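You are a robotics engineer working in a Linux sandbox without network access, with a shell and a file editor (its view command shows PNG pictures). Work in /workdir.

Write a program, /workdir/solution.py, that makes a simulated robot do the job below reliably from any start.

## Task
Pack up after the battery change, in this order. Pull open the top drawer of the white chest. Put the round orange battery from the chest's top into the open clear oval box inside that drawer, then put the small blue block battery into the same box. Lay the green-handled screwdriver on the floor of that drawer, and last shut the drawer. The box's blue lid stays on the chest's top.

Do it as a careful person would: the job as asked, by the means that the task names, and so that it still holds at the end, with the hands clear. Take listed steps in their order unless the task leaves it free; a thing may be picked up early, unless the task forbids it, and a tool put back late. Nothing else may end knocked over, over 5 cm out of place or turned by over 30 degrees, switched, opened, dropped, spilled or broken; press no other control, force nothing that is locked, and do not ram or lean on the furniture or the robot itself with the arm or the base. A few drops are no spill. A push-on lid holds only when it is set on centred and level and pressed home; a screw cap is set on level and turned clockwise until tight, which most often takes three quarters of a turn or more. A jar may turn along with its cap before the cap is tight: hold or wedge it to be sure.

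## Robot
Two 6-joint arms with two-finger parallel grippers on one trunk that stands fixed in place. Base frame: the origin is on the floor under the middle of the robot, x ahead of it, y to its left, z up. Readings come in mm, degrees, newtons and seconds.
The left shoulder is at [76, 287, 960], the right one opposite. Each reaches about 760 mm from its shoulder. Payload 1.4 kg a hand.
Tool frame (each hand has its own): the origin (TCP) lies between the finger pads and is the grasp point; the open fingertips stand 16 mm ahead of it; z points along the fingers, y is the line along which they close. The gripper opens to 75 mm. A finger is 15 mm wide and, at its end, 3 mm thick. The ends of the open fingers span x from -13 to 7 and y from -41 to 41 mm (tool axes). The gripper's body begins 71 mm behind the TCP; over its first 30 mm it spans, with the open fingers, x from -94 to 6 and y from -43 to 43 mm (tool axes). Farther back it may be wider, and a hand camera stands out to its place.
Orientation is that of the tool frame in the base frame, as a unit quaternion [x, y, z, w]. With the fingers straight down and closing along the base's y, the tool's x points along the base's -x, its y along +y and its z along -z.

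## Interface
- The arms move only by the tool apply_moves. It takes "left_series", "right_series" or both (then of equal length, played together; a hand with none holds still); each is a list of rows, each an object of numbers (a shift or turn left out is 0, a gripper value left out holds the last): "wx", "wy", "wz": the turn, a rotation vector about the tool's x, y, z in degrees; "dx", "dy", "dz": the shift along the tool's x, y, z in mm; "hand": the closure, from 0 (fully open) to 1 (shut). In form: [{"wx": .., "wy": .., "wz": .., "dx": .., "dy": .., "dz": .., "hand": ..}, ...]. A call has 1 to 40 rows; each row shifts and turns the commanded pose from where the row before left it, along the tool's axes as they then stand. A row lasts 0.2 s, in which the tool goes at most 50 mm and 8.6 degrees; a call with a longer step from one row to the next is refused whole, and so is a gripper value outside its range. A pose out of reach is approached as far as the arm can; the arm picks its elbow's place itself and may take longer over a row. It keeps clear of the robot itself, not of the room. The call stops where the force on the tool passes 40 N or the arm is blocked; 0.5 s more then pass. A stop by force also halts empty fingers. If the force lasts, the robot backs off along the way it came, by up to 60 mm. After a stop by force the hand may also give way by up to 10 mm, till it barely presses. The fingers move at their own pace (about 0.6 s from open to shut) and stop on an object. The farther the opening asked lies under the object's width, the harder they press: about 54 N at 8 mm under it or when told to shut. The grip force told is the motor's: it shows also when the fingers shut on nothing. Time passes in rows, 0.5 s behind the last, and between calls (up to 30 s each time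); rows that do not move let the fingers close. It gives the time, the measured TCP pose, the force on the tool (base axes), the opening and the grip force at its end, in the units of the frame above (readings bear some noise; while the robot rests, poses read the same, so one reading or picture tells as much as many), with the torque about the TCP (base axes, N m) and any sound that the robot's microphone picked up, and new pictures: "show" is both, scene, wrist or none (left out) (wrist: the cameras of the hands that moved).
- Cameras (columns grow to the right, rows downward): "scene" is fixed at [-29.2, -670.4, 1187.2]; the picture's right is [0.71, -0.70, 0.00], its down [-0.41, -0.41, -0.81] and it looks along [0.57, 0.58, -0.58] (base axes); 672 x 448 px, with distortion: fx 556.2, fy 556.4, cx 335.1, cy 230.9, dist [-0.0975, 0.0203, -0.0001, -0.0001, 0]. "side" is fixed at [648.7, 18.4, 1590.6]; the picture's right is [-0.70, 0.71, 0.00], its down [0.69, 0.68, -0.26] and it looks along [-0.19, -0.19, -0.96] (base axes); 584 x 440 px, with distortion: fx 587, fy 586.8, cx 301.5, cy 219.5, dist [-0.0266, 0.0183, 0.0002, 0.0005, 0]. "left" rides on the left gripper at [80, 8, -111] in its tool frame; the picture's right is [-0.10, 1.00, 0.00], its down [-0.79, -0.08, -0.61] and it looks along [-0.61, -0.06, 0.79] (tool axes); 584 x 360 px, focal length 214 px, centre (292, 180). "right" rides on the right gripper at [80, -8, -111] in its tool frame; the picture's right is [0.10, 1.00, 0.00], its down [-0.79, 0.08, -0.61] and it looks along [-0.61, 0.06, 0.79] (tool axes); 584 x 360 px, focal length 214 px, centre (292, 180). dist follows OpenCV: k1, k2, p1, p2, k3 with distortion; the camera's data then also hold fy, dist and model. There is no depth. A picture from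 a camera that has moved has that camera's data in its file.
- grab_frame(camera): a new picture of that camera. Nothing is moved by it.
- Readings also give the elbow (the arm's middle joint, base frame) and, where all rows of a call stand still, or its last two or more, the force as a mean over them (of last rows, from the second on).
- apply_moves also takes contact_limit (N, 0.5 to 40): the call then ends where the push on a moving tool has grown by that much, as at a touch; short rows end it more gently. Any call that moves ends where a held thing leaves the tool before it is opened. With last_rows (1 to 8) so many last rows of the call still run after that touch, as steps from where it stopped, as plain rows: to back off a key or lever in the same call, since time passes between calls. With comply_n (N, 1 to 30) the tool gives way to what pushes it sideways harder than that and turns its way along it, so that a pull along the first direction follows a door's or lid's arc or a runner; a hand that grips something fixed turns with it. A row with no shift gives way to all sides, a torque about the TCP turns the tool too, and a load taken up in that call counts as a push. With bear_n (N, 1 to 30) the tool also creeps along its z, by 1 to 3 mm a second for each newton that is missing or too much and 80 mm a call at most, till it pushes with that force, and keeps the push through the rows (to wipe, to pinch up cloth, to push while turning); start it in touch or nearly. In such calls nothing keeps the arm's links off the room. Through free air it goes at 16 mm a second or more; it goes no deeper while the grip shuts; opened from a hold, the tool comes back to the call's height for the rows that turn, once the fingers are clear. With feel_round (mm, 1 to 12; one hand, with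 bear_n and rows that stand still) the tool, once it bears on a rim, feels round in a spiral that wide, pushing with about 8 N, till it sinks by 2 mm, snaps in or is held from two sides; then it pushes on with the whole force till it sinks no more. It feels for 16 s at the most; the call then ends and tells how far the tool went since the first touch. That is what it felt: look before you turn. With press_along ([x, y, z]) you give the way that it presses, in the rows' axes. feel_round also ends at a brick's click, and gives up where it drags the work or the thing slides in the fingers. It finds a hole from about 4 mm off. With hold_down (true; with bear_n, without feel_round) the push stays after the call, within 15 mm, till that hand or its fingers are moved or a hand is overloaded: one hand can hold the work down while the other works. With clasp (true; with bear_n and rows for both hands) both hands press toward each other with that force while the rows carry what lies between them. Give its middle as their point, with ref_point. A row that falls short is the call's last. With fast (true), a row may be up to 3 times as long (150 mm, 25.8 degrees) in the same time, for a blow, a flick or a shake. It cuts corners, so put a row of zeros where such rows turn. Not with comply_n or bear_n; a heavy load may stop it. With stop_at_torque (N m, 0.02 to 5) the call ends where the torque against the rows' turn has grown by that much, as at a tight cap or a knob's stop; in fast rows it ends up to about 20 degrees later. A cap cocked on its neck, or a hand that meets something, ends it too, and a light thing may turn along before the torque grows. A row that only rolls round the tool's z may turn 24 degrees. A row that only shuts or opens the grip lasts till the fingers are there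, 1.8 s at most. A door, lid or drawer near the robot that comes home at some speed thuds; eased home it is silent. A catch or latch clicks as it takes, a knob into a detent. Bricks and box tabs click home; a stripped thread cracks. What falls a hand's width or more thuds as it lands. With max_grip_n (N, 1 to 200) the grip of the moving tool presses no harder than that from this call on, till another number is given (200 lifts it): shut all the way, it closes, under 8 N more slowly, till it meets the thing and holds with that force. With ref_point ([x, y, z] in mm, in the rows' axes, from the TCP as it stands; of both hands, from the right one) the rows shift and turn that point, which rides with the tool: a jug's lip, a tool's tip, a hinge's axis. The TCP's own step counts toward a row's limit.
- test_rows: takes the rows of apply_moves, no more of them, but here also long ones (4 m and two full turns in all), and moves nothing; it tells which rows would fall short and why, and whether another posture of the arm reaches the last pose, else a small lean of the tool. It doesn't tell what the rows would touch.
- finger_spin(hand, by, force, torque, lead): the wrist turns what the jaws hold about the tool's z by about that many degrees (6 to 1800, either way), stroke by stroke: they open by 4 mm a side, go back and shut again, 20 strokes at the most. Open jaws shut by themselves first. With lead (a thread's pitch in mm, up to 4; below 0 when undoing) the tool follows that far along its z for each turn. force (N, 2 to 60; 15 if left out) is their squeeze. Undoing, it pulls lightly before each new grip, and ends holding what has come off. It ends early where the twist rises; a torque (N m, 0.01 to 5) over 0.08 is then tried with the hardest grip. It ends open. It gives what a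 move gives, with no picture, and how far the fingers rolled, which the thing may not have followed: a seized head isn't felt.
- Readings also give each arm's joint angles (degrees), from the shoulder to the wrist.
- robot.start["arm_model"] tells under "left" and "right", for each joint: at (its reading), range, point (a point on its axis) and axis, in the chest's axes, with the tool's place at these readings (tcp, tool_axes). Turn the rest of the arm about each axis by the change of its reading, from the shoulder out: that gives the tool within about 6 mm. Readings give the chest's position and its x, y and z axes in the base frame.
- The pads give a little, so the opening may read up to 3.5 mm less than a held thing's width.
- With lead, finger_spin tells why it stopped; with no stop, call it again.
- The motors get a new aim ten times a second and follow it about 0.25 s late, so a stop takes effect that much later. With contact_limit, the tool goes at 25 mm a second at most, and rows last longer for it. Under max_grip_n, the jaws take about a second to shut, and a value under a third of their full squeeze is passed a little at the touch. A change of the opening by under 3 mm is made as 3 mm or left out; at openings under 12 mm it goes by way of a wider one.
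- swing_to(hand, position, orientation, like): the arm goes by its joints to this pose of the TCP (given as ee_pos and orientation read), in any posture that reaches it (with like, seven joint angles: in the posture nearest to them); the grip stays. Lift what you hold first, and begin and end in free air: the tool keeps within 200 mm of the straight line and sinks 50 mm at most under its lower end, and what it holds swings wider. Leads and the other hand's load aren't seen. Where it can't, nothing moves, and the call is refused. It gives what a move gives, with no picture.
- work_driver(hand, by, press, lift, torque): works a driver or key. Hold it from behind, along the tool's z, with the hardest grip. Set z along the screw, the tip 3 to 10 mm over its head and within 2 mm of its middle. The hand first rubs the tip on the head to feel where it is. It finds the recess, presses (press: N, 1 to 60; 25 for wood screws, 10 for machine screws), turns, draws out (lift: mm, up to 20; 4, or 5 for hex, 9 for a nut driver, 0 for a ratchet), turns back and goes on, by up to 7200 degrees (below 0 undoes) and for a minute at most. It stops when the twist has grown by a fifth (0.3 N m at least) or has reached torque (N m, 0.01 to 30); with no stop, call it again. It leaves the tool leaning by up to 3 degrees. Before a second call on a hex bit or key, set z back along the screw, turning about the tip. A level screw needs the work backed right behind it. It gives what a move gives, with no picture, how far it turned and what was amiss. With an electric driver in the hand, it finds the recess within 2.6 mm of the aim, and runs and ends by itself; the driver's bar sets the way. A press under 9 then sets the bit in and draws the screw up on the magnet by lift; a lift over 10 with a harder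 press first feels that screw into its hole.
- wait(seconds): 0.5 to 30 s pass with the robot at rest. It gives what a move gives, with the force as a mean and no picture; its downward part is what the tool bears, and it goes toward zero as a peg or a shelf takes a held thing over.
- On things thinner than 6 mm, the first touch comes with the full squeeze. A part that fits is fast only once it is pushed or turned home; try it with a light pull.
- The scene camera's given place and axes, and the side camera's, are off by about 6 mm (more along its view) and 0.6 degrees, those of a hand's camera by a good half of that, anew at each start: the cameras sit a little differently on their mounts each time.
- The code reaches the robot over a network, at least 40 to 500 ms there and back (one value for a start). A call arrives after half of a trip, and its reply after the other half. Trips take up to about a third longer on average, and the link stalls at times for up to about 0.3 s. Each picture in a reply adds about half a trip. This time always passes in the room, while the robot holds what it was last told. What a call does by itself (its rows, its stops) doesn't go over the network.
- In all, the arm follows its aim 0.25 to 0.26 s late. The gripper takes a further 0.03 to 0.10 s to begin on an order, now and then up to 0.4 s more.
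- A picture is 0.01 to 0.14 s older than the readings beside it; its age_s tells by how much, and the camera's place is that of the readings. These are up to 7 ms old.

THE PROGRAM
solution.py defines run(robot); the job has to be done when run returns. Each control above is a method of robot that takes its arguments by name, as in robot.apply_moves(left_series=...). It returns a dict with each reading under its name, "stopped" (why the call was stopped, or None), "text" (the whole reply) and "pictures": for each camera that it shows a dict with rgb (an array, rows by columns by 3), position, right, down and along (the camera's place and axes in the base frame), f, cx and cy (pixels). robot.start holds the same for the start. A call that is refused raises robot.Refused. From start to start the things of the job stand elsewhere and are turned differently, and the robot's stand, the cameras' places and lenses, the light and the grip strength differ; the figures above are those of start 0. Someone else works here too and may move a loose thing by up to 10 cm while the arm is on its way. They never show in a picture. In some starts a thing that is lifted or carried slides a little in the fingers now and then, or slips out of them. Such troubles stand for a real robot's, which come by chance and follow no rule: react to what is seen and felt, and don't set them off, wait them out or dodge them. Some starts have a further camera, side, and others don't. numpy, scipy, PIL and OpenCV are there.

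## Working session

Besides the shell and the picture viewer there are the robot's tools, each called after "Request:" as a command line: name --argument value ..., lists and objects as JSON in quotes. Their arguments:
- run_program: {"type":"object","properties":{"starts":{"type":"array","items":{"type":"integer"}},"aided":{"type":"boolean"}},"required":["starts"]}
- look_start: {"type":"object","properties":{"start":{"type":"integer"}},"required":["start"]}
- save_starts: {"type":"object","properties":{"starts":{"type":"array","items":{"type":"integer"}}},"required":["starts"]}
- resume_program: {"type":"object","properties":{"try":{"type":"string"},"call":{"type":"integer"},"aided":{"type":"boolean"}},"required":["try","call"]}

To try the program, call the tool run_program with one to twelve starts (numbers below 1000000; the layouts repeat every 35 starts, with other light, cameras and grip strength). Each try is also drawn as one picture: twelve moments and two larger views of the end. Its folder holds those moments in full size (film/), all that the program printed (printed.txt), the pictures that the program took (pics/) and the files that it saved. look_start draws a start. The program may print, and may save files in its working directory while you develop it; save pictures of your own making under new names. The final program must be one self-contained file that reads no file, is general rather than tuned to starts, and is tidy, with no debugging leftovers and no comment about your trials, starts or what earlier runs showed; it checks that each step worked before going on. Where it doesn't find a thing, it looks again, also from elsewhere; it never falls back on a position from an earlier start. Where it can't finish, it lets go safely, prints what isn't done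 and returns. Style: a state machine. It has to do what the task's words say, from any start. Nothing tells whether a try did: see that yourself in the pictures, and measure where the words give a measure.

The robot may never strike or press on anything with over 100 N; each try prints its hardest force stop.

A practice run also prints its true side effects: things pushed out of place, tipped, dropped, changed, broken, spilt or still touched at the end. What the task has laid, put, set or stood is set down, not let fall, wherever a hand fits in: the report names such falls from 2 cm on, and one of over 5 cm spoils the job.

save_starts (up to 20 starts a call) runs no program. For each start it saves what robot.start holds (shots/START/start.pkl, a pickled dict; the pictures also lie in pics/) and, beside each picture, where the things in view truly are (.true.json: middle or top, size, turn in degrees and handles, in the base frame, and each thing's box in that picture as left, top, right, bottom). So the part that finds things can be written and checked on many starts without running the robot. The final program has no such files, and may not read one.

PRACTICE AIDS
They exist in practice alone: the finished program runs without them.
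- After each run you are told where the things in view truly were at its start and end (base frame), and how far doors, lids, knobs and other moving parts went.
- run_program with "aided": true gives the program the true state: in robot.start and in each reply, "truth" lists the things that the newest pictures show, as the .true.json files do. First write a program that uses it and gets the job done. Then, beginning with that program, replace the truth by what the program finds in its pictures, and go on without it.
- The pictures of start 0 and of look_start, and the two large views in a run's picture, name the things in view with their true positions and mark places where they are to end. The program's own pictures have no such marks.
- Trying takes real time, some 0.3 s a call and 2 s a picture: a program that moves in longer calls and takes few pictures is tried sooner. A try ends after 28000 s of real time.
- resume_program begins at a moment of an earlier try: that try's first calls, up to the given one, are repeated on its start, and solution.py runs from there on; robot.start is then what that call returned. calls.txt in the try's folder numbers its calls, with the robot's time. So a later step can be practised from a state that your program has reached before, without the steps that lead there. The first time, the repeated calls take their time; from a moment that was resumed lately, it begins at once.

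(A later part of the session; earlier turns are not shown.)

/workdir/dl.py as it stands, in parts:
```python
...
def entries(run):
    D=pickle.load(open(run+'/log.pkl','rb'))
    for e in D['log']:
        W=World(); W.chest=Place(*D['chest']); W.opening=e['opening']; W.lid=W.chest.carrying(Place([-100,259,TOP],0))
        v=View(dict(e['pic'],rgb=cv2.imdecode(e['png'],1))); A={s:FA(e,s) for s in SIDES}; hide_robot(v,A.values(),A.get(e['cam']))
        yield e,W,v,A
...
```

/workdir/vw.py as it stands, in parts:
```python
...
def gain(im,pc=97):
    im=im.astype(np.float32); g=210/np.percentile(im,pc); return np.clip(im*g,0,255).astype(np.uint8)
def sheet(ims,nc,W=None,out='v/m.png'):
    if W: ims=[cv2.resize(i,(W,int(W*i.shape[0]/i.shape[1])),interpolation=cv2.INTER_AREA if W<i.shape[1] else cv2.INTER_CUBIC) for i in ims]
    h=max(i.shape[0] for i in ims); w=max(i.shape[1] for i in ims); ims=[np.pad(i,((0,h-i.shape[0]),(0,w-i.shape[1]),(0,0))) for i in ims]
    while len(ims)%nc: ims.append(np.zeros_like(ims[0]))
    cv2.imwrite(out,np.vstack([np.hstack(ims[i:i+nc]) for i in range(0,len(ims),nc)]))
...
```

```bash
cd /workdir && cat src/a_kin.py src/b_world.py
```

```text
import cv2
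import numpy as np
from scipy import ndimage
from scipy.spatial.transform import Rotation

# ---------------------------------------------------------------- small geometry

UP = np.array([0.0, 0.0, 1.0])


def turn(axis, degrees):
    """Rotation matrices about a coordinate axis (0, 1, 2) for any array of angles."""
    a = np.radians(np.asarray(degrees, float))
    i, j = (axis + 1) % 3, (axis + 2) % 3
    m = np.zeros(a.shape + (3, 3))
    m[..., axis, axis] = 1
    m[..., i, i] = m[..., j, j] = np.cos(a)
    m[..., j, i] = np.sin(a)
    m[..., i, j] = -np.sin(a)
    return m


def spin(vector):
    """Rotation matrix of a rotation vector in degrees."""
    return Rotation.from_rotvec(vector, degrees=True).as_matrix()


def spin_of(matrix):
    return Rotation.from_matrix(matrix).as_rotvec(degrees=True)


def unit(v):
    v = np.asarray(v, float)
    return v / np.maximum(np.linalg.norm(v, axis=-1, keepdims=True), 1e-9)


def heading(degrees):
    return turn(2, degrees)[..., 0]


def wrap(degrees, period=360.0):
    return (degrees + period / 2) % period - period / 2


def combos(*values):
    """Every combination of the given values, one array for each."""
    return [g.ravel() for g in np.meshgrid(*[np.asarray(v, float) for v in values], indexing="ij")]


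def line(a, b, step):
    a, b = np.asarray(a, float), np.asarray(b, float)
    return np.linspace(a, b, int(np.ceil(np.linalg.norm(b - a) / step)) + 1)


def box_distance(points, low, high):
    low, high = np.asarray(low, np.float32), np.asarray(high, np.float32)
    x, y, z = [np.abs(points[..., k] - (low[k] + high[k]) / 2) - (high[k] - low[k]) / 2 for k in range(3)]
    outside = np.sqrt(np.maximum(x, 0) ** 2 + np.maximum(y, 0) ** 2 + np.maximum(z, 0) ** 2)
    return outside + np.minimum(np.maximum(np.maximum(x, y), z), 0)


def oval_distance(points, length, width):
    """Level distance from the outline of an oval lying along x; below zero inside."""
    return np.hypot(np.maximum(np.abs(points[..., 0]) - (length - width) / 2, 0), points[..., 1]) - width / 2


# ---------------------------------------------------------------- the arms' kinematics

SIDES = ("left", "right")
JOINTS = [0, 1, 3, 4, 5, 6]                      # the readings that belong to real joints
Q_LOW = np.array([-146.0, -86, 15, -86, 6, -116])
Q_HIGH = np.array([170.0, 117, 172, 86, 174, 116])
UPPER_ARM = 264.0
FOREARM = np.array([-60.0, 0, 245])
WRIST = 74.0
TOOL = np.array([44.0, 0, 166.3])
TIP = 16.0                                       # fingertips ahead of the TCP
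FULL_OPEN = 75.0


def mirror(side):
    return 1.0 if side == "right" else -1.0


def arm_base(side):
    return np.array([60.0, -300 * mirror(side), 960])


def chain(side, q):
    """Points and frames of shoulder, elbow, wrist pitch, wrist yaw and tool."""
    q, s = np.asarray(q, float), mirror(side)
    yaw = turn(2, s * q[..., 0])
    upper = yaw @ turn(1, q[..., 1])
    fore = upper @ turn(1, q[..., 2])
    wrist = fore @ turn(1, q[..., 3])
    tool = wrist @ turn(0, s * (q[..., 4] - 90)) @ turn(2, s * q[..., 5])
    points = [arm_base(side) + 20 * yaw[..., 0]]
    points.append(points[-1] + UPPER_ARM * upper[..., 2])
    points.append(points[-1] + fore @ FOREARM)
    points.append(points[-1] + WRIST * wrist[..., 2])
    points.append(points[-1] + tool @ TOOL)
    return points, [upper, fore, wrist, tool]


def forward(side, q):
    points, frames = chain(side, q)
    return points[-1], frames[-1]


def inverse(side, p, R):
    """Joint angles for tool poses, and whether each is reachable."""
    s, fore = mirror(side), np.linalg.norm(FOREARM)
    w = p - R @ TOOL - arm_base(side)
    yaw = np.degrees(np.arctan2(w[..., 1], w[..., 0]))
    m = turn(2, -yaw) @ R
    pitch = np.arctan2(m[..., 0, 2], m[..., 2, 2]) % (2 * np.pi)
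    swing = -np.degrees(np.arcsin(np.clip(m[..., 1, 2], -1, 1)))
    roll = np.degrees(np.arctan2(m[..., 1, 0], m[..., 1, 1]))
    out = np.hypot(w[..., 0], w[..., 1]) - 20 - WRIST * np.sin(pitch)
    up = w[..., 2] - WRIST * np.cos(pitch)
    c = (out ** 2 + up ** 2 - UPPER_ARM ** 2 - fore ** 2) / (2 * UPPER_ARM * fore)
    bend = np.arccos(np.clip(c, -1, 1))
    shoulder = np.degrees(np.arctan2(out, up) - np.arctan2(fore * np.sin(bend), UPPER_ARM + fore * np.cos(bend)))
    elbow = np.degrees(bend + np.arctan2(-FOREARM[0], FOREARM[2]))
    q = np.stack([s * yaw, shoulder, elbow, np.degrees(pitch) - shoulder - elbow, 90 + s * swing, s * roll], -1)
    return q, (np.abs(c) < 1) & np.all((q >= Q_LOW) & (q <= Q_HIGH), -1)


def slack(q):
    """Degrees left to the nearest joint limit or to the stretched elbow."""
    return np.minimum(q - Q_LOW, Q_HIGH - q).min(-1)


def hand_spheres(width):
    """The hand's outline as spheres (x, y, z, radius) in the tool frame, fingertips first."""
    out = []
    for z, back, thick in ((15, -7, 3), (8, -12, 4), (0, -19, 5.5), (-8, -27, 7), (-16, -35, 9), (-25, -45, 12),
                           (-34, -58, 16), (-42, -70, 19), (-50, -85, 23), (-58, -95, 26), (-67, -95, 28)):
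        for x in line([5], [back], 11)[:, 0]:
            slim = thick * np.interp(x, (back, 5), (0.6 if z > -45 else 0.85, 1))
            for s in (-1, 1):
                out.append((x, s * (width / 2 + slim - 1), z, 1))
                if z > -10 or x == back:
                    out.append((x, s * (width / 2 + 1), z, 1))
    out += [(x, y, z, 8) for x in (-86, -65, -44, -23, -2) for y in (-35, 0, 35) for z in (-79, -90)]
    out += [(-78, 0, -98, 14)] + [(-44, 0, z, 31) for z in (-110, -135)]
    out += [(x, 0, -119, 7) for x in range(0, 80, 15)] + [(87, y, -120, 16) for y in (-8, 8)]
    return np.array(out, np.float32)


def arm_spheres(side, q, width, extra=None):
    """Centres (..., n, 3) and radii of spheres that cover an arm, its hand and what that holds."""
    (shoulder, elbow, pitch, yaw, tcp), (_, fore, wrist, tool) = chain(side, q)
    links = [(shoulder + t * (elbow - shoulder), r) for t, r in ((0.35, 30), (0.55, 30), (0.78, 30), (1, 52))]
    links += [(elbow + fore @ np.array([-60.0, 0, z]), r) for z, r in ((40, 54), (95, 46), (150, 38), (200, 36))]
    links += [(pitch, 40), (yaw, 36), (yaw - 58 * wrist[..., 0], 38)]
    local = hand_spheres(width) if extra is None else np.vstack([hand_spheres(width), extra])
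    hand = tcp[..., None, :] + local[:, :3] @ np.swapaxes(tool, -1, -2)
    centres = np.concatenate([hand, np.stack([c for c, _ in links], -2)], -2)
    return centres.astype(np.float32), np.concatenate([local[:, 3], [r for _, r in links]]).astype(np.float32)


PLATE = ((-92, -442, 788), (172, 442, 842))
COLUMN_RADIUS = 78.0


def body_distance(points):
    """Distance from the robot's plate, column, mast and arm bases."""
    x, y, z = points[..., 0], points[..., 1], points[..., 2]
    column = np.maximum(np.hypot(x, y) - COLUMN_RADIUS, z - 800)
    mast = np.hypot(x + 45, y) - 40
    bases = np.maximum(np.hypot(x - 60, np.abs(y) - 300) - 45, z - 985)
    head = box_distance(points, (-110, -130, 1380), (80, 130, 1700))
    return np.minimum.reduce([box_distance(points, *PLATE), column, mast, bases, head])


# ---------------------------------------------------------------- the chest and the things
# Chest frame: the origin is on the floor under the middle of the fronts, x runs to the right
# along them, y into the chest, z up.

HALF_WIDTH, DEPTH, TOP = 237.5, 385.0, 603.0
FRONT_LOW, FRONT_HIGH, FRONT_THICK = 402.0, 584.0, 18.0
DRAWER_PITCH = 184.0
HANDLE = np.array([0.0, -31, 492])
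INNER_HALF, INNER_FRONT, WALL_THICK, WALL_TOP, FLOOR = 193.0, 34.0, 14.0, 548.0, 425.0
TRAVEL = 300.0
BOX_LENGTH, BOX_WIDTH, BOX_TOP = 179.0, 96.0, 523.0
LID_LENGTH, LID_WIDTH, LID_HEIGHT = 186.0, 103.0, 11.0


class Place:
    """A level frame: its origin and its turn about the vertical, in degrees."""

    def __init__(self, origin, yaw):
        self.origin, self.yaw = np.array(origin, float), float(yaw)
        self.R = turn(2, self.yaw)

    def outward(self, points):
        return np.asarray(points) @ self.R.T + self.origin

    def inward(self, points):
        points = np.asarray(points)
        kind = np.float32 if points.dtype == np.float32 else float
        return (points - self.origin.astype(kind)) @ self.R.astype(kind)

    def carrying(self, other):
        return Place(self.outward(other.origin), self.yaw + other.yaw)


class World:
    """What is known of the room; all of it comes from the pictures and readings of this run."""

    def __init__(self):
        self.chest = None
        self.opening = 0.0
        self.lid = None
        self.box = None                          # in the drawer's frame
        self.things = {}

    def drawer(self, opening=None):
        return self.chest.carrying(Place([0, -(self.opening if opening is None else opening), 0], 0))

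    def solids(self, opening=None, handle=True, handles=True):
        """The chest and its top drawer as boxes in the chest frame."""
        d = self.opening if opening is None else opening
        w, outer = HALF_WIDTH, INNER_HALF + WALL_THICK
        boxes = [((-w, 0, 0), (w, DEPTH, TOP))]
        if handles:
            boxes.append(((-68, -37, 100), (68, 0, 316)))
        if handle and handles:
            boxes.append(((-68, -37 - d, 485), (68, -d, 499)))
        if d > 1:
            boxes += [((-w, -d, FRONT_LOW), (w, FRONT_THICK - d, FRONT_HIGH)),
                      ((-outer, -d, FRONT_LOW), (outer, INNER_FRONT - d, WALL_TOP)),
                      ((-outer, -d, FRONT_LOW), (outer, 0, FLOOR)),
                      ((-outer, -d, FRONT_LOW), (-INNER_HALF, 0, WALL_TOP)),
                      ((INNER_HALF, -d, FRONT_LOW), (outer, 0, WALL_TOP))]
        return boxes

    def distance(self, points, opening=None, handle=True, skip=None):
        """Distance from the furniture, the walls of its corner and the things on and in it."""
        if self.chest is None:
            return np.full(points.shape[:-1], 1e3, np.float32)
        local = self.chest.inward(points)
        d = np.minimum(local[..., 0] + HALF_WIDTH + 8, DEPTH + 8 - local[..., 1])
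        near = local[..., 2] < TOP + 120
        far = np.minimum(d, local[..., 2] - TOP - 25)
        local, points, d = local[near], points[near], d[near]
        for low, high in self.solids(opening, handle):
            d = np.minimum(d, box_distance(local, low, high))
        if self.lid is not None:
            e = self.lid.inward(points)
            d = np.minimum(d, np.maximum(oval_distance(e, LID_LENGTH, LID_WIDTH), e[..., 2] - LID_HEIGHT))
        if self.box is not None:
            e = self.drawer(opening).carrying(self.box).inward(points)
            wall = np.abs(oval_distance(e, BOX_LENGTH, BOX_WIDTH) + 2) - 2
            above = points[..., 2] - BOX_TOP
            d = np.minimum(d, np.where(above > 0, np.hypot(np.maximum(wall, 0), above), wall))
        for thing in self.things.values():
            if thing is not skip and thing.place is not None:
                d = np.minimum(d, thing.distance(points))
        far[near] = d
        return far
```

```bash
cd /workdir && cat src/c_arm.py src/d_plan.py src/x_nobias.py src/x_collect.py
```

```text
# ---------------------------------------------------------------- moving an arm

class Trouble(Exception):
    """A step did not work out; the state machine decides what follows."""


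JOINT_LAG = np.array([0.2, 0.6, 0.4, 0.45, 0.45, 0.35])     # degrees that friction holds a joint back
JOINT_COST = np.array([1.0, 1.0, 0.7, 0.5, 0.4, 0.25])
FOLDED = np.array([0.0, -25, 110, 75, 90, 0])


class Arm:
    """One arm: its readings, the pose last commanded, and how it truly stands against its readings."""

    def __init__(self, robot, side, world):
        self.robot, self.side, self.world = robot, side, world
        self.other = None
        self.load = None                         # spheres of the held thing, in the tool frame
        self.rng = np.random.default_rng(0)
        self.bias = Bias(side)
        self.read(robot.start)
        self.aim = self.q.copy()

    def read(self, reply):
        self.reply = reply
        p = np.array(reply[self.side + "_ee_pos"], float)
        R = Rotation.from_quat(reply[self.side + "_orientation"]).as_matrix()
        self.read_pose = p, R
        self.q = np.array(reply[self.side + "_joint angles"], float)[JOINTS]
        self.width = float(reply[self.side + "_grip_width"])
        self.force = np.array(reply[self.side + "_wrist_force"], float)

    @property
    def true_q(self):
        return self.q + self.bias.at(self.q)

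    def pose(self):
        return forward(self.side, self.true_q)

    def solve(self, p, R):
        """True joint angles for true tool poses, and whether the motors can be sent there."""
        q, ok = inverse(self.side, p, R)
        sent = q - self.bias.at(q)
        return q, ok & np.all((sent >= Q_LOW) & (sent <= Q_HIGH), -1)

    def clearance(self, q, width=None, tips=True, load=True, **context):
        """Free distance from the room and from the robot itself, for true joint angles."""
        q = np.asarray(q, float)
        if q.ndim == 2 and len(q) > 400:
            parts = [self.clearance(c, width, tips, load, **context) for c in np.array_split(q, len(q) // 300 + 1)]
            return tuple(np.concatenate(v) for v in zip(*parts))
        width = self.width if width is None else width
        extra = self.load if load is True else None if load is False else load
        centres, radii = arm_spheres(self.side, q, width, extra)
        room = self.world.distance(centres, **context) - radii
        if not tips:
            room[..., np.flatnonzero(hand_spheres(width)[:, 2] > -5)] = 1e3
        coarse = np.flatnonzero((radii > 5) | (np.arange(len(radii)) % 7 == 0))
        centres, radii = centres[..., coarse, :], radii[coarse]
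        own = body_distance(centres) - radii
        own[..., -11:-9] = 1e3
        others, sizes = arm_spheres(self.other.side, self.other.true_q, self.other.width)
        keep = (sizes > 10) | (np.arange(len(sizes)) % 12 == 0)
        gaps = np.linalg.norm(centres[..., None, :] - others[keep], axis=-1) - sizes[keep] - 20
        folded = np.linalg.norm(centres[..., :-11, None, :] - centres[..., None, -11:-7, :], axis=-1) - 42
        own = np.minimum(np.minimum(own, gaps.min(-1) - radii).min(-1), (folded.min(-1) - radii[:-11]).min(-1))
        return room.min(-1), own

    def joint_line(self, a, b, step=2.0):
        return np.linspace(a, b, int(np.ceil(np.max(np.abs(b - a) * JOINT_COST) / step)) + 1)

    def route(self, goal, margin=22.0, accept=None):
        """True joint angles that lead to the goal through free air, or None."""
        start = self.true_q
        ends = np.array([start, goal])
        room, own = self.clearance(ends)

        def free(path):
            away = np.abs((path[:, None] - ends) * JOINT_COST).max(-1)
            r, o = self.clearance(path)
            fine = (r >= np.minimum(margin, (room - 2 + away).min(-1))) & (o >= np.minimum(12, (own - 2 + away).min(-1)))
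            return fine.all() and (accept is None or accept(path))

        def join(nodes):
            return np.vstack([self.joint_line(a, b) for a, b in zip(nodes, nodes[1:])])

        if free(join([start, goal])):
            return join([start, goal])
        trees = [[(start, None)], [(goal, None)]]
        for k in range(1500):
            grow, meet = trees[k % 2], trees[1 - k % 2]
            spread = 15 + k / 15
            sample = start + self.rng.random() * (goal - start) + self.rng.normal(size=6) * spread / np.sqrt(JOINT_COST)
            sample = np.clip(sample, Q_LOW + 8, Q_HIGH - 8)
            i = min(range(len(grow)), key=lambda n: np.linalg.norm((grow[n][0] - sample) * JOINT_COST))
            reach = np.linalg.norm((sample - grow[i][0]) * JOINT_COST)
            sample = grow[i][0] + (sample - grow[i][0]) * min(1, self.rng.uniform(6, 30) / reach)
            if not free(self.joint_line(grow[i][0], sample)):
                continue
            grow.append((sample, i))
            j = min(range(len(meet)), key=lambda n: np.linalg.norm((meet[n][0] - sample) * JOINT_COST))
            if free(self.joint_line(sample, meet[j][0])):
                halves = []
                for tree, n in ((grow, len(grow) - 1), (meet, j)):
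                    halves.append([])
                    while n is not None:
                        halves[-1].append(tree[n][0])
                        n = tree[n][1]
                nodes = halves[k % 2][::-1] + halves[1 - k % 2]
                path = join(nodes)
                for _ in range(25):
                    a, b = np.sort(self.rng.integers(len(path), size=2))
                    cut = self.joint_line(path[a], path[b])
                    if len(cut) < b - a and free(cut):
                        path = np.vstack([path[:a], cut, path[b + 1:]])
                return path
        return None

    def send(self, aims, step=35.0, **options):
        """Leads the command along the given motor angles. True if the arm went all the way."""
        dense = np.vstack([self.joint_line(a, b, 0.25)[1:] for a, b in zip([self.aim, *aims], aims)] + [aims[-1]])
        ps, Rs = forward(self.side, dense)
        p, R = forward(self.side, self.aim)
        rows, ends = [], []
        for k in range(len(dense)):
            ahead = min(k + 1, len(dense) - 1)
            angle = np.degrees(np.arccos(np.clip((np.trace(R.T @ Rs[ahead]) - 1) / 2, -1, 1)))
            if ahead == k or np.linalg.norm(ps[ahead] - p) > step or angle > min(7.5, step / 3):
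                values = [*(R.T @ (ps[k] - p)), *spin_of(R.T @ Rs[k])]
                rows.append(dict(zip(("dx", "dy", "dz", "wx", "wy", "wz"), map(float, values))))
                ends.append(dense[k])
                p, R = ps[k], Rs[k]
        for first in range(0, len(rows), 40):
            reply = self.robot.apply_moves(**{self.side + "_series": rows[first:first + 40]}, **options)
            self.read(reply)
            self.aim = ends[first:first + 40][-1]
            if reply["stopped"] or "out of reach" in reply["text"]:
                self.aim = inverse(self.side, *self.read_pose)[0]
                return False
        return True

    def follow(self, path, step=35.0, **options):
        """Moves along true joint angles, ending a little beyond them so that friction is made up for."""
        aims = np.array(path, float) - self.bias.at(path)
        moved = aims[-1] - (aims[max(len(aims) - 6, 0)] if len(aims) > 1 else self.q)
        lead = JOINT_LAG * np.clip(moved / 0.4, -1, 1)
        aims += np.linspace(0, 1, len(aims) + 1)[1:, None] ** 2 * lead
        return self.send(np.clip(aims, Q_LOW - 0.8, Q_HIGH + 0.8), step, **options)

    def travel(self, goal, step=40.0, margin=22.0, accept=None):
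        for _ in range(3):
            path = self.route(goal, margin, accept)
            if path is None:
                raise Trouble(f"the {self.side} arm finds no free way")
            if self.follow(path[1:] if len(path) > 1 else path, step):
                return
            self.send([path[max(np.argmin(np.abs((path - self.true_q) * JOINT_COST).max(-1)) - 3, 0)]])
        raise Trouble(f"the {self.side} arm is held up on its way")

    def straight(self, p, R, step=4.0):
        """True joint angles along a straight move of the tool, or None where it can't be made."""
        p0, R0 = self.pose()
        w = spin_of(R0.T @ R)
        t = np.linspace(0, 1, int(max(np.linalg.norm(p - p0) / step, np.linalg.norm(w))) + 2)[1:, None]
        q, ok = self.solve(p0 + t * (p - p0), R0 @ spin(t * w))
        return q if ok[len(ok) // 2:].all() else None

    def slide(self, p, R, step=20.0, **options):
        path = self.straight(p, R)
        if path is None:
            raise Trouble(f"the {self.side} arm can't reach that far")
        return self.follow(path, step, **options)

    def grip(self, width, **options):
        hand = float(np.clip(1 - width / FULL_OPEN, 0, 1))
        self.read(self.robot.apply_moves(**{self.side + "_series": [{"hand": hand}]}, **options))
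        if self.reply["stopped"]:
            self.aim = inverse(self.side, *self.read_pose)[0]


# ---------------------------------------------------------------- choosing poses

HANDLE_JAWS = 28.0


def handle_point(offset):
    """The middle of the bowed bar, so far along it from the handle's centre."""
    offset = np.asarray(offset, float)
    return HANDLE + np.stack([offset, 11 * (offset / 60) ** 2, 0 * offset], -1)


def widest_opening(world):
    """How far the drawer may come out before it nears its stop or the robot's column."""
    outline = np.vstack([line([-HALF_WIDTH, 0, 500], [HALF_WIDTH, 0, 500], 8), line([-68, -37, 492], [68, -37, 492], 8)])
    for d in np.arange(0, TRAVEL - 7, 4.0):
        if body_distance(world.drawer(d + 4).outward(outline)).min() < 16:
            break
    return d


def plan_stroke(arm, goal):
    """The hold on the handle that takes the drawer best toward the goal: (cost, offset, R, end) or None."""
    world = arm.world
    tilt, lean, flip, twist, offset = combos(range(15, 66, 5), range(-60, 61, 10), (0, 180), (-12, 0, 12), (-25, 0, 25))
    R = world.chest.R @ turn(0, 180 + tilt) @ turn(1, lean) @ turn(2, flip + twist)
    comfort = np.abs(tilt - 40) + 0.4 * np.abs(lean) + 1.2 * np.abs(twist) + 0.5 * np.abs(offset)
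    least = np.full(len(R), 12.0)

    def fits(keep, d, back):
        q, ok = arm.solve(world.drawer(d).outward(handle_point(offset[keep])) - back * R[keep, :, 2], R[keep])
        keep, q = keep[ok], q[ok]
        if not len(keep):
            return keep
        room, own = arm.clearance(q, HANDLE_JAWS, tips=False, opening=d, handle=False)
        least[keep] = np.minimum.reduce([least[keep], 2 * slack(q), own - 4, room - 4])
        return keep[(room > 7) & (own > 6) & (slack(q) > 0.5)]

    keep = fits(fits(np.arange(len(R)), world.opening, 0), world.opening, 40)
    keep = keep[np.argsort(comfort[keep])[::max(1, len(keep) // 500)]]
    best = None
    for d in line([world.opening], [goal], 20)[1:, 0]:
        keep = fits(keep, d, 0)
        ends = fits(keep, d, 30)
        if len(ends):
            cost = comfort[ends] + 3 * (12 - least[ends]) + (60 + abs(goal - d) if d != goal else 0)
            if best is None or cost.min() < best[0]:
                k = ends[np.argmin(cost)]
                best = cost.min(), offset[k], R[k], d
    return best


class Bias:
    def __init__(self, side): pass
    def at(self, q): return np.zeros(np.shape(q))

import pickle, time
def truth(r): return {t['name']:t for t in r['truth']}
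class Ob:
    def __init__(s,t): s.place=Place(t['centre'],0); s.r=max(t['size'])/2
    def distance(s,p):
        e=s.place.inward(p); return np.maximum(np.hypot(e[...,0],e[...,1])-s.r,e[...,2]-10)
def run(robot):
    np.set_printoptions(precision=1,suppress=True)
    T=truth(robot.start); n=unit(T['top drawer']['axis']); W=World(); log=[]
    W.chest=Place(np.array([*T['top drawer']['handles'][0][:2],0])-31*n, np.degrees(np.arctan2(n[1],n[0]))+90)
    A={s:Arm(robot,s,W) for s in SIDES}; A['left'].other=A['right']; A['right'].other=A['left']
    W.things={k:Ob(t) for k,t in T.items() if 'battery' in k or 'cross' in k}
    def shot(cam,tag):
        r=robot.grab_frame(camera=cam); p=r['pictures'][cam]; T.update(truth(r))
        if 'top drawer' in truth(r): W.opening=T['top drawer']['now']
        log.append(dict(cam=cam,tag=tag,pic={k:v for k,v in p.items() if k!='rgb'},file=r['taken'],png=cv2.imencode('.png',p['rgb'])[1],truth=dict(T),opening=W.opening,q={s:A[s].q for s in A},aim={s:A[s].aim for s in A},pose={s:A[s].read_pose for s in A},width={s:A[s].width for s in A}))
    def park(a):
        q=np.tile(FOLDED,(25,1)); q[:,0]=np.linspace(-90,30,25); room,own=a.clearance(q,75)
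        a.travel(q[np.argmax(np.minimum(room,90)+np.minimum(own,30)-0.3*np.abs(q[:,0]+40))])
    def views(a,target,dist,n,tag):
        rng=a.rng; N=4000
        R=turn(2,rng.uniform(0,360,N))@turn(1,180-rng.uniform(0,50,N))@turn(2,rng.uniform(0,360,N))
        look=R@unit([-0.75,0,0.66])*0+R@unit([-0.5,0,0.87])
        p=target-look*rng.uniform(*dist,N)[:,None]-R@np.array([80,0,-111.])
        q,ok=a.solve(p,R); ok&=(slack(q)>8)&(look[:,2]<-0.6); q=q[ok]
        if not len(q): return
        room,own=a.clearance(q); q=q[(room>30)&(own>25)][:n]
        for x in q:
            try: a.travel(x); shot(a.side,tag)
            except Trouble as e: print(e, a.reply['text'][-400:])
    try:
        for s in SIDES: park(A[s]); shot(s,'park')
        for c in ('scene','side'):
            if c in robot.start['pictures']: shot(c,'closed')
        for a in A.values():
            a.grip(28); views(a,W.chest.outward([30,110,603]),(200,350),3,'top'); park(a)
        far=widest_opening(W)
        for stage in range(3):
            o=[(plan_stroke(A[s],far),s) for s in SIDES]; o=[x for x in o if x[0]]
            if not o: break
            (c,off,R,end),s=min(o,key=lambda x:x[0][0]); a=A[s]; b=a.other; 0
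            if stage: park(b)
            Hd=W.drawer().outward(handle_point(off))
            a.travel(a.solve(Hd-40*R[:,2],R)[0]); shot(s,'handle')
            a.slide(Hd,R,10); shot(s,'athandle'); a.grip(0)
            ok=a.slide(W.drawer(end).outward(handle_point(off)),R,15); shot(s,'pulled')
            if 'oval box' not in T: shot('scene','pulled')
            a.grip(28); a.slide(a.pose()[0]-30*R[:,2],R); shot(s,'released')
            if end==far: break
            park(a)
        W.box=None
        views(a,W.drawer().outward([0,150,470]),(260,420),4,'drawer'); park(a)
        views(b,W.drawer().outward([0,150,470]),(260,420),3,'drawer'); park(b)
        for c in ('scene','side'):
            if c in robot.start['pictures']: shot(c,'open')
    finally:
        pickle.dump(dict(log=log,chest=(W.chest.origin,W.chest.yaw)),open('log.pkl','wb'))
```

```bash
cd /workdir && cat src/e_view.py dl.py t3.py vw.py lay.py mont.py
```

```text
# ---------------------------------------------------------------- pictures and edges

STEP, GAP, BAR, BLUE, ORANGE, GREEN, RIM = range(7)          # the kinds of edge that are looked for


class View:
    """A picture with its camera."""

    def __init__(self, picture):
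        self.rgb = np.asarray(picture["rgb"])[..., :3].astype(np.float32)
        self.position = np.array(picture["position"], float)
        self.R = Rotation.from_matrix(np.column_stack([picture[k] for k in ("right", "down", "along")])).as_matrix()
        self.focal = np.array([picture["f"], picture.get("fy", picture["f"])], float)
        self.centre = np.array([picture["cx"], picture["cy"]], float) - 0.5
        self.bend = np.array(picture.get("dist", (0, 0)), float)[:2]
        self.hidden = np.zeros(self.rgb.shape[:2], np.uint8)
        self.log = self.log_colours()

    def log_colours(self):
        """Log brightness and two log colour ratios, with the light's cast taken out."""
        soft = cv2.GaussianBlur(self.rgb, (0, 0), 0.6)
        bright = soft[soft.sum(-1) > np.percentile(soft.sum(-1), 60)]
        white = np.median(bright, 0)
        r, g, b = np.moveaxis(np.log(soft / white + 0.08), -1, 0)
        return np.dstack([0.3 * r + 0.5 * g + 0.2 * b, r - g, b - g]).astype(np.float32)

    def tint(self, kind):
        """How strongly each pixel shows one of the things' colours."""
        red, blue = self.log[..., 1], self.log[..., 2]
        if kind == BLUE:
            return blue - 0.5 * red - np.maximum(red, 0)
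        if kind == ORANGE:
            return np.minimum(1.5 * red, 0.75 * (red - blue))
        return np.minimum(-red, 2.5 * (0.05 - blue))

    def project(self, points):
        local = (np.asarray(points) - self.position) @ self.R
        flat = local[..., :2] / np.maximum(local[..., 2:], 1e-3)
        r2 = np.minimum((flat ** 2).sum(-1, keepdims=True), 2)
        return flat * (1 + self.bend[0] * r2 + self.bend[1] * r2 ** 2) * self.focal + self.centre

    def rays(self, pixels):
        bent = (np.asarray(pixels, float) - self.centre) / self.focal
        flat = bent
        for _ in range(6):
            r2 = (flat ** 2).sum(-1, keepdims=True)
            flat = bent / (1 + self.bend[0] * r2 + self.bend[1] * r2 ** 2)
        return np.concatenate([flat, np.ones_like(flat[..., :1])], -1) @ self.R.T

    def on_level(self, pixels, z):
        d = self.rays(pixels)
        return self.position + d * (z - self.position[2]) / np.minimum(d[..., 2:], -1e-3)

    def depth(self, points):
        return (np.asarray(points) - self.position) @ self.R[:, 2]

    def sample(self, image, pixels):
        flat = np.clip(pixels, -9, 3000).astype(np.float32).reshape(len(pixels), -1, 2)
        out = cv2.remap(image, flat, None, cv2.INTER_LINEAR, borderMode=cv2.BORDER_REPLICATE)
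        return out.reshape(pixels.shape[:-1] + image.shape[2:])

    def usable(self, pixels, border=3):
        h, w = self.hidden.shape
        u, v = np.moveaxis(np.rint(np.clip(pixels, -9, 3000)).astype(int), -1, 0)
        inside = (u >= border) & (u < w - border) & (v >= border) & (v < h - border)
        return inside & (self.hidden[np.clip(v, 0, h - 1), np.clip(u, 0, w - 1)] == 0)

    def shows(self, points, world=None):
        """Which points are in the picture and not behind the robot or the furniture."""
        points = np.asarray(points, float)
        seen = self.usable(self.project(points)) & (self.depth(points) > 25)
        if world is not None:
            eye, local = world.chest.inward(self.position), world.chest.inward(points)
            way = np.where(np.abs(local - eye) < 1e-6, 1e-6, local - eye)
            for low, high in world.solids(handles=False):
                a, b = (np.add(low, 1.5) - eye) / way, (np.subtract(high, 1.5) - eye) / way
                enter, leave = np.minimum(a, b).max(-1), np.maximum(a, b).min(-1)
                seen &= ~((enter < leave) & (enter < 1) & (leave > 0))
        return seen

    def hide(self, points, grow):
        """Masks the outline of a convex part."""
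        front = points[self.depth(points) > 8]
        if len(front) > 2:
            hull = cv2.convexHull(np.clip(self.project(front), -3000, 3000).astype(np.int32))
            cv2.fillConvexPoly(self.hidden, hull, 1)
            cv2.polylines(self.hidden, [hull], True, 1, 2 * grow + 1)

    def hide_spheres(self, centres, radii):
        for pixel, depth, radius in zip(self.project(centres), self.depth(centres), radii):
            if depth > radius and np.abs(pixel).max() < 2000:
                cv2.circle(self.hidden, tuple(pixel.astype(int)), int(self.focal[0] * radius / depth), 1, -1)

    def shifted(self, change, pivot):
        """The camera's place after a shift (mm) and a turn (degrees) about a pivot."""
        R = spin(change[3:])
        return pivot + change[:3] + R @ (self.position - pivot), R @ self.R


def find_edges(view, pixels, normals, kinds, widths, reach):
    """Scores (0 to 1) for an edge of its kind at each half-pixel offset along each normal."""
    offsets = np.arange(-reach - 6, reach + 6.1, 0.5)
    tangents = normals[:, ::-1] * [1, -1]
    spots = pixels[:, None] + offsets[:, None] * normals[:, None]
    strips = spots[:, :, None] + np.array([-3, -1.5, 0, 1.5, 3])[:, None] * tangents[:, None, None]
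    values = view.sample(view.log, strips)
    profile = values.mean(2)

    def slope(signal, sigma):
        return 2 * ndimage.gaussian_filter1d(signal, 2 * sigma, axis=1, order=1)

    def dip(signal, sigma):
        return (2 * sigma) ** 2 * ndimage.gaussian_filter1d(signal, 2 * sigma, axis=1, order=2)

    lengthwise = ndimage.gaussian_filter1d(values[:, :, 3:, 0].mean(2) - values[:, :, :2, 0].mean(2), 2, axis=1) / 4.5
    across = slope(profile, 1.0)
    response = np.sqrt(across[..., 0] ** 2 + 0.4 * (across[..., 1:] ** 2).sum(-1)) - 1.2 * np.abs(lengthwise)
    response /= 0.018
    for k in np.flatnonzero((kinds == GAP) | (kinds == BAR)):
        sigma = float(np.clip(0.45 * widths[k], 0.8, 3.5))
        level = profile[k:k + 1, :, 0]
        response[k] = (dip(level, sigma) - 0.6 * sigma * np.abs(slope(level, sigma)))[0] / 0.02
    for kind in (BLUE, ORANGE, GREEN):
        if (kinds == kind).any():
            tint = view.sample(view.tint(kind), strips[kinds == kind, :, 1:4]).mean(2)
            response[kinds == kind] = -slope(np.clip(tint, 0, 0.9), 1.0) / 0.05
    response = np.where(view.usable(spots), np.maximum(response, 0), 0)
    peak = response == ndimage.maximum_filter1d(response, 7, axis=1)
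    scores = np.where(peak, response ** 2 / (response ** 2 + 1), 0)
    before, after = np.roll(response, 1, 1), np.roll(response, -1, 1)
    exact = offsets + 0.25 * np.clip((after - before) / np.maximum(2 * response - before - after, 1e-6), -1, 1)
    best = np.argsort(-scores[:, 12:-12], axis=1)[:, :max(3, int(reach // 4))] + 12
    return np.take_along_axis(exact, best, 1), np.take_along_axis(scores, best, 1)


def settle(change, J, found, scores, prior, mean, blurs):
    """Weighted fit of a change to the edges nearest to it; gives it with its information and support."""
    for blur in blurs:
        miss = found - (J @ change)[:, None]
        pull = scores * np.exp(-0.5 * (miss / blur) ** 2)
        pull /= pull.sum(1, keepdims=True) + 0.15
        weight = pull.sum(1) / (3 * blur ** 2)
        information = (J.T * weight) @ J
        change = np.linalg.solve(information + prior, J.T @ ((pull * found).sum(1) / (3 * blur ** 2)) + prior @ mean)
    support = (scores * np.exp(-0.5 * ((found - (J @ change)[:, None]) / 1.2) ** 2)).max(1)
    return change, information, support


def search(J, found, scores, covariance, mean, reach, rng, keep=12):
    """The changes, drawn from the prior, that bring most of the outline onto edges."""
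    grid = np.arange(-reach, reach + 1)
    blur = max(2.0, reach / 14)
    table = (scores[:, None] * np.exp(-0.5 * ((found[:, None] - grid[:, None]) / blur) ** 2)).max(-1)
    table[:, [0, -1]] = 0
    draws = mean + rng.normal(size=(6000, len(mean))) @ np.linalg.cholesky(covariance).T * rng.uniform(0.3, 1.4, (6000, 1))
    index = np.clip(np.rint(draws @ J.T).astype(int) + reach, 0, 2 * reach)
    merit = table[np.arange(len(J)), index].sum(1)
    return draws[np.argsort(-merit)[:keep]], blur


def chest_outline(world, view):
    """Points on the chest's edges that a view shows: (points, tangents, kinds, widths, on the drawer)."""
    w, d, outer = HALF_WIDTH, world.opening, INNER_HALF + WALL_THICK
    lines = [((-w, 0, TOP), (w, 0, TOP), STEP, 0), ((-w, DEPTH, TOP), (w, DEPTH, TOP), STEP, 0),
             ((-w, 0, TOP), (-w, DEPTH, TOP), STEP, 0), ((w, 0, TOP), (w, DEPTH, TOP), STEP, 0),
             ((w, DEPTH, 40), (w, DEPTH, TOP), STEP, 0), ((-w, 0, 33), (w, 0, 33), STEP, 0)]
    lines += [((x, 0, 33), (x, 0, TOP if d < 5 else FRONT_LOW), STEP, 0) for x in (-w, w)]
    lines += [((-w, 0, FRONT_HIGH + 1 - k * DRAWER_PITCH), (w, 0, FRONT_HIGH + 1 - k * DRAWER_PITCH), GAP, 0)
              for k in ((0, 1, 2) if d < 5 else (2,))]
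    for k in range(3):
        bow = handle_point(np.linspace(-58, 58, 5)) - [0, 0, k * DRAWER_PITCH]
        lines += [(a, b, BAR, k == 0) for a, b in zip(bow, bow[1:])]
    if d >= 5:
        lines += [((-w, y, z), (w, y, z), STEP, 1) for y, z in ((0, FRONT_HIGH), (FRONT_THICK, FRONT_HIGH), (0, FRONT_LOW))]
        lines += [((x, 0, FRONT_LOW), (x, 0, FRONT_HIGH), STEP, 1) for x in (-w, w)]
        lines += [((-w, 0, FRONT_HIGH + 2), (w, 0, FRONT_HIGH + 2), STEP, 0)]
    if d >= 60:
        lines += [((x, INNER_FRONT, WALL_TOP), (x, d, WALL_TOP), STEP, 1) for x in (-outer, -INNER_HALF, INNER_HALF, outer)]
        lines += [((x, INNER_FRONT, FLOOR), (x, d, FLOOR), STEP, 1) for x in (-INNER_HALF, INNER_HALF)]
        lines += [((-INNER_HALF, INNER_FRONT, z), (INNER_HALF, INNER_FRONT, z), STEP, 1) for z in (FLOOR, WALL_TOP)]
    parts = []
    for n, (a, b, kind, moves) in enumerate(lines):
        frame = world.drawer() if moves else world.chest
        points = frame.outward(line(a, b, 1.5)[2:-2])
        points = points[view.shows(points, world)]
        if len(points) > 3:
            run = np.r_[0, np.cumsum(np.minimum(np.linalg.norm(np.diff(view.project(points), axis=0), axis=1), 9))]
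            points = points[np.searchsorted(run, np.arange(min(4, run[-1] / 2), run[-1], 9))]
            tangent = frame.R @ unit(np.subtract(b, a))
            parts += [(*p, *tangent, kind, 9.0 if kind == BAR else 2.0, moves, n) for p in points]
    if world.lid is not None:
        points, tangents = silhouette(view, world.lid.outward(oval_points(LID_LENGTH, LID_WIDTH, (0, LID_HEIGHT))), 7)
        parts += [(*p, *t, BLUE, 0, 0, -1) for p, t, ok in zip(points, tangents, view.shows(points, world)) if ok]
    parts = np.array(parts, float).reshape(-1, 10)
    view.ids = parts[:, 9].astype(int)
    return parts[:, :3], parts[:, 3:6], parts[:, 6].astype(int), parts[:, 7], parts[:, 8]


def oval_points(length, width, heights, n=24):
    a = np.radians(np.linspace(-90, 90, n))
    half = np.stack([(length - width) / 2 + width / 2 * np.cos(a), width / 2 * np.sin(a)], -1)
    return np.array([(x, y, z) for z in heights for x, y in np.vstack([half, -half])])


def silhouette(view, points, spacing):
    """Points and tangents round the outline of a convex body; the normals then point out of it."""
    points = points[view.depth(points) > 20]
    if len(points) < 3:
        return np.zeros((0, 3)), np.zeros((0, 3))
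    ring = points[cv2.convexHull(view.project(points).astype(np.float32), returnPoints=False)[:, 0]]
    ring = np.vstack([ring, ring[:1]])
    run = np.r_[0, np.cumsum(np.minimum(np.linalg.norm(np.diff(view.project(ring), axis=0), axis=1), 400) + 1e-6)]
    at = np.arange(spacing / 2, run[-1], spacing)
    k = np.searchsorted(run, at) - 1
    step = ring[k + 1] - ring[k]
    return ring[k] + step * ((at - run[k]) / (run[k + 1] - run[k]))[:, None], unit(step)


def edge_motion(view, points, tangents, motions):
    """Pixels, normals, and how far each edge point moves along its normal for each motion (n, k, 3)."""
    pixels = view.project(points)
    along = unit(view.project(points + 0.5 * tangents) - pixels)
    normals = along[:, ::-1] * [1, -1]
    moved = (view.project(points[:, None] + 0.02 * motions) - pixels[:, None]) / 0.02
    return pixels, normals, (moved * normals[:, None]).sum(-1)


def register(view, world, pivot, covariance, rng):
    """Fits the camera's place (shift, turn about the pivot) and the drawer's opening to the chest's edges.

    Gives the change of these seven, the information on it, and the share and count of edge points that agree.
    """
    place, opening, prior = (view.position, view.R), world.opening, np.linalg.inv(covariance)

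    def measure(change, reach):
        view.position, view.R = place
        view.position, view.R = view.shifted(change[:6], pivot)
        world.opening = max(opening + change[6], 0)
        points, tangents, kinds, widths, moves = chest_outline(world, view)
        if len(points) < 8:
            return None
        motions = np.zeros((len(points), 7, 3))
        motions[:, :3] = -np.eye(3)
        motions[:, 3:6] = -np.radians(np.cross(np.eye(3), (points - pivot - change[:3])[:, None]))
        motions[:, 6] = -moves[:, None] * world.chest.R[:, 1]
        pixels, normals, J = edge_motion(view, points, tangents, motions)
        if reach is None:
            reach = int(np.clip(2.6 * np.percentile(np.sqrt(((J @ covariance) * J).sum(1)), 80), 8, 56))
        found, scores = find_edges(view, pixels, normals, kinds, widths * view.focal[0] / view.depth(points), reach)
        view.dbg = (points, tangents, pixels, normals, J, found, scores, view.ids)
        return J, found, scores, reach

    def merit(change, support):
        return (support - 0.25).sum() - 1.5 * change @ prior @ change

    result = np.zeros(7), np.zeros((7, 7)), np.zeros(0)
    first = measure(np.zeros(7), None)
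    if first is not None:
        J, found, scores, reach = first
        starts, blur = search(J, found, scores, covariance, np.zeros(7), reach, rng)
        rough = [settle(s, J, found, scores, prior, np.zeros(7), (blur, blur, 2, 2, 1.5)) for s in [np.zeros(7), *starts]]
        distinct = []
        for change, _, _ in sorted(rough, key=lambda r: -merit(r[0], r[2])):
            if len(distinct) < 3 and all(np.abs(J @ (change - c)).mean() > 1 for c in distinct):
                distinct.append(change)
        fits = []
        for change in distinct:
            for blurs in ((3, 2.5, 2, 1.5), (1.5, 1.2, 1, 0.8, 0.8)):
                near = measure(change, 8)
                if near is None:
                    break
                step, information, support = settle(np.zeros(7), *near[:3], prior, -change, blurs)
                change = change + step
            else:
                fits.append((change, information, support))
        if fits:
            result = max(fits, key=lambda f: merit(f[0], f[2]))
    change, information, support = result
    measure(change, 8)
    world.opening = opening
    return change, information, support


CAMERA_PLACE = np.array([80.0, 8, -111])


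def hand_parts(width):
    """The hand as convex parts in the tool frame, as its own camera sees it."""
    parts = []
    for s in (-1, 1):
        finger = [(x, s * (width / 2 + t), z) for z, back, thick in ((16, -7, 3), (-25, -45, 12), (-50, -85, 24), (-68, -95, 29))
                  for x in (6, back) for t in (0, thick)]
        parts += [np.array(finger[:8]), np.array(finger[4:])]
    parts.append(np.array([(x, y, z) for x in (8, -95) for y in (-44, 44) for z in (-57, -100)], float))
    parts.append(np.array([(x, y, z) for x in (-60, -95) for y in (-width / 2, width / 2) for z in (-44, -70)], float))
    parts.append(np.array([(x, y, z) for x in (-12, -75) for y in (-32, 32) for z in (-90, -150)], float))
    return parts


def hide_robot(view, arms, own=None):
    """Masks the robot's body and arms; a hand camera's own hand is masked by its exact outline."""
    low, high = PLATE
    for y in np.arange(low[1], high[1], 52):
        view.hide(np.stack(combos((low[0], high[0]), (y, y + 52), (low[2], high[2])), -1), 3)
    for z in range(0, 800, 100):
        view.hide(oval_points(2 * COLUMN_RADIUS, 2 * COLUMN_RADIUS, (z, z + 100), 7), 3)
    for arm in arms:
        centres, radii = arm_spheres(arm.side, arm.true_q, arm.width)
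        if arm is own:
            p, R = arm.read_pose
            for part in hand_parts(arm.width):
                view.hide(p + part @ R.T, 6)
        else:
            view.hide_spheres(centres, radii + 9)
import pickle,glob,cv2,numpy as np,importlib,subprocess
subprocess.run('cat src/a_kin.py src/b_world.py src/x_nobias.py src/c_arm.py src/d_plan.py src/e_view.py > lib0.py',shell=True)
from lib0 import *
from vw import gain,sheet
np.set_printoptions(precision=1,suppress=True,linewidth=200)
class FA:
    def __init__(s,e,side): s.side=side; s.true_q=s.q=e['q'][side]; s.width=e['width'][side]; s.read_pose=e['pose'][side]
def entries(run):
    D=pickle.load(open(run+'/log.pkl','rb'))
    for e in D['log']:
        W=World(); W.chest=Place(*D['chest']); W.opening=e['opening']; W.lid=W.chest.carrying(Place([-100,259,TOP],0))
        v=View(dict(e['pic'],rgb=cv2.imdecode(e['png'],1))); A={s:FA(e,s) for s in SIDES}; hide_robot(v,A.values(),A.get(e['cam']))
        yield e,W,v,A
def draw(v,txt=''):
    im=gain(v.rgb[:,:,::-1]); im[(v.hidden>0)&(np.indices(v.hidden.shape).sum(0)%6==0)]=(120,60,60)
    if hasattr(v,'dbg'):
        _,_,px,nr,J,f,sc,ids=v.dbg; sup=(sc*np.exp(-0.5*(f/1.2)**2)).max(1)
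        for p,s in zip(px,sup): cv2.circle(im,tuple((p*8).astype(int)),10,(0,255,0) if s>0.4 else (0,0,255),-1,cv2.LINE_AA,3)
    cv2.putText(im,txt,(4,16),0,0.5,(0,255,255),1); return im
from dl import *
import time,sys
ims=[]; rng=np.random.default_rng(0)
for e,W,v,A in entries(sys.argv[1]):
    t=time.time()
    if e['cam'] in A: pivot=A[e['cam']].read_pose[0]; cov=np.diag([8,8,8,3,3,3,0.3])**2
    else: pivot=v.position; cov=np.diag([6,6,6,.6,.6,.6,0.3])**2
    c,I,sup=register(v,W,pivot,cov,rng)
    print(e['cam'],e['tag'],c,len(sup),round(sup.mean(),2),round(time.time()-t,1)); ims.append(draw(v,e['cam']+' '+e['tag']))
sheet([ims[i] for i in map(int,sys.argv[2].split(','))],3,584)
import sys,cv2,numpy as np,glob
def gain(im,pc=97):
    im=im.astype(np.float32); g=210/np.percentile(im,pc); return np.clip(im*g,0,255).astype(np.uint8)
def sheet(ims,nc,W=None,out='v/m.png'):
    if W: ims=[cv2.resize(i,(W,int(W*i.shape[0]/i.shape[1])),interpolation=cv2.INTER_AREA if W<i.shape[1] else cv2.INTER_CUBIC) for i in ims]
    h=max(i.shape[0] for i in ims); w=max(i.shape[1] for i in ims); ims=[np.pad(i,((0,h-i.shape[0]),(0,w-i.shape[1]),(0,0))) for i in ims]
    while len(ims)%nc: ims.append(np.zeros_like(ims[0]))
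    cv2.imwrite(out,np.vstack([np.hstack(ims[i:i+nc]) for i in range(0,len(ims),nc)]))
if __name__=='__main__':
    nc=int(sys.argv[1]); W=int(sys.argv[2]); ims=[]
    for f in sys.argv[3:]:
        im=gain(cv2.imread(f)); cv2.putText(im,f.split('/')[-1][:-4],(5,18),0,0.55,(0,255,255),1); ims.append(im)
    sheet(ims,nc,W)
import json,glob,numpy as np
def layout(s):
    T={}
    for f in glob.glob(f'/workdir/shots/{s%35}/pics/*.true.json'):
        for t in json.load(open(f))['things']: T[t['name']]=t
    n=np.array(T['top drawer']['axis']); n/=np.linalg.norm(n)
    C=np.column_stack([np.cross(-n,[0,0,1]),-n,[0,0,1]])
    # origin: under the handle's grasp point
    H=np.array(T['top drawer']['handles'][0]); return T,C,H
import pickle,sys,numpy as np,cv2
def load(s): return pickle.load(open(f'shots/{s}/start.pkl','rb'))
def gain(im):
    im=im.astype(np.float32); g=200/np.percentile(im,97); return np.clip(im*g,0,255).astype(np.uint8)
if __name__=='__main__':
    cam=sys.argv[1]; ss=[int(x) for x in sys.argv[2].split(',')]; nc=int(sys.argv[3])
    ims=[]
    for s in ss:
        im=load(s)['pictures'][cam]['rgb'][:,:,::-1].copy()
        im=cv2.resize(im,(480,int(480*im.shape[0]/im.shape[1])),interpolation=cv2.INTER_AREA)
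        cv2.putText(im,str(s),(5,20),0,0.7,(0,255,255),2); ims.append(im)
    h=max(i.shape[0] for i in ims); ims=[np.pad(i,((0,h-i.shape[0]),(0,0),(0,0))) for i in ims]
    while len(ims)%nc: ims.append(np.zeros_like(ims[0]))
    cv2.imwrite('v/m.png',np.vstack([np.hstack(ims[i:i+nc]) for i in range(0,len(ims),nc)]))
```

```bash
cd /workdir && ls runs/010_start0 runs/010_start0/* | head -60; cat runs/010_start0/calls.txt | cut -c1-250 | head -50; cat runs/010_start0/printed.txt | head; cat shots/0/pics/*scene.true.json | head -c 3000
```

```text
runs/010_start0/calls.txt
runs/010_start0/film.png
runs/010_start0/log.pkl
runs/010_start0/printed.txt
runs/010_start0/solution.py

runs/010_start0:
calls.txt
film
film.png
log.pkl
pics
printed.txt
solution.py

runs/010_start0/film:
00_0s.png
01_6s.png
02_17s.png
03_24s.png
04_35s.png
05_48s.png
06_62s.png
07_70s.png
08_84s.png
09_89s.png
10_103s.png
11_103s.png

runs/010_start0/pics:
000_left.json
000_left.png
000_right.json
000_right.png
000_scene.json
000_scene.png
000_side.json
000_side.png
002_left.json
002_left.png
005_right.json
005_right.png
006_scene.json
006_scene.png
007_side.json
007_side.png
011_left.json
011_left.png
014_left.json
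014_left.png
017_left.json
017_left.png
023_right.json
023_right.png
025_right.json
025_right.png
028_right.json
028_right.png
033_left.json
033_left.png
1 2.6 s apply_moves
2 2.8 s grab_frame
3 5.1 s apply_moves
4 5.3 s grab_frame
5 5.5 s grab_frame
6 5.7 s grab_frame
7 7.1 s apply_moves
8 11.6 s apply_moves
9 11.7 s grab_frame
10 17.1 s apply_moves
11 17.2 s grab_frame
12 23.7 s apply_moves
13 23.8 s grab_frame
14 28.6 s apply_moves
15 29.9 s apply_moves
16 35.1 s apply_moves
17 35.2 s grab_frame
18 39.2 s apply_moves
19 39.3 s grab_frame
20 43.1 s apply_moves
21 43.2 s grab_frame
22 48.2 s apply_moves
23 54.5 s apply_moves
24 54.7 s grab_frame
25 56.3 s apply_moves
26 56.5 s grab_frame
27 57.6 s apply_moves
28 62.5 s apply_moves
29 62.6 s grab_frame
30 62.9 s grab_frame
31 64.0 s apply_moves
32 65.1 s apply_moves
33 65.2 s grab_frame
34 70.5 s apply_moves
35 70.6 s grab_frame
36 76.2 s apply_moves
37 76.3 s grab_frame
38 79.2 s apply_moves
39 79.4 s grab_frame
40 83.5 s apply_moves
41 83.7 s grab_frame
42 88.6 s apply_moves
43 92.7 s apply_moves
44 92.9 s grab_frame
45 94.0 s apply_moves
46 94.2 s grab_frame
47 98.2 s apply_moves
48 98.4 s grab_frame
49 102.7 s apply_moves
50 102.9 s grab_frame
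{"time_s": 0.0, "things": [{"name": "top drawer", "centre": [663.0, -179.0, 464.0], "handles": [[537.0, -57.0, 492.0]], "moves": "slides", "axis": [-0.71, 0.71, 0.0], "now": 0.0, "shut_open": [0.0, 300.0], "box": [312, 187, 344, 406]}, {"name": "zinc-carbon battery", "centre": [600.0, -83.0, 610.0], "size": [50.0, 14.0, 14.0], "yaw": -139.0, "tilt": 0, "foot_top_z": [603.0, 617.0], "box": [342, 207, 351, 228]}, {"name": "block battery", "centre": [527.0, -180.0, 612.0], "size": [26.0, 18.0, 48.0], "yaw": -45.0, "tilt": 90, "foot_top_z": [603.0, 620.0], "box": [350, 245, 367, 269]}, {"name": "cross-head screwdriver", "centre": [632.0, -281.0, 612.0], "size": [170.0, 18.0, 18.0], "yaw": 101.0, "tilt": 0, "foot_top_z": [603.0, 621.0], "box": [400, 239, 495, 279]}]}
```

View /workdir/start0/pics/000_scene.png

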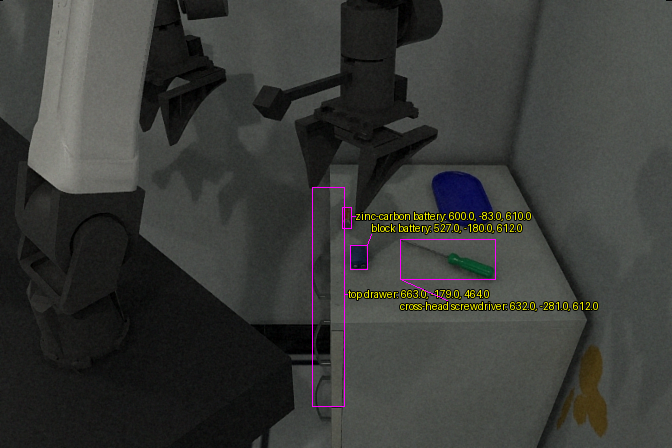

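```bash
cd /workdir && cat > t4.py <<'EOF'
from dl import *
import sys
ims=[]
for run in sys.argv[1].split(','):
    for k,(e,W,v,A) in enumerate(entries('runs/'+run)):
        if e['tag'] in sys.argv[2].split(',') and e['cam'] in A:
            im=gain(v.rgb[:,:,::-1]); cv2.putText(im,f"{run} {k} {e['cam']} {e['opening']:.0f}",(4,16),0,0.5,(0,255,255),1); ims.append(im)
sheet(ims[:12],3,584)
EOF
python3 t4.py 010_start2,010_start4 drawer
```

```text
(no output)
```

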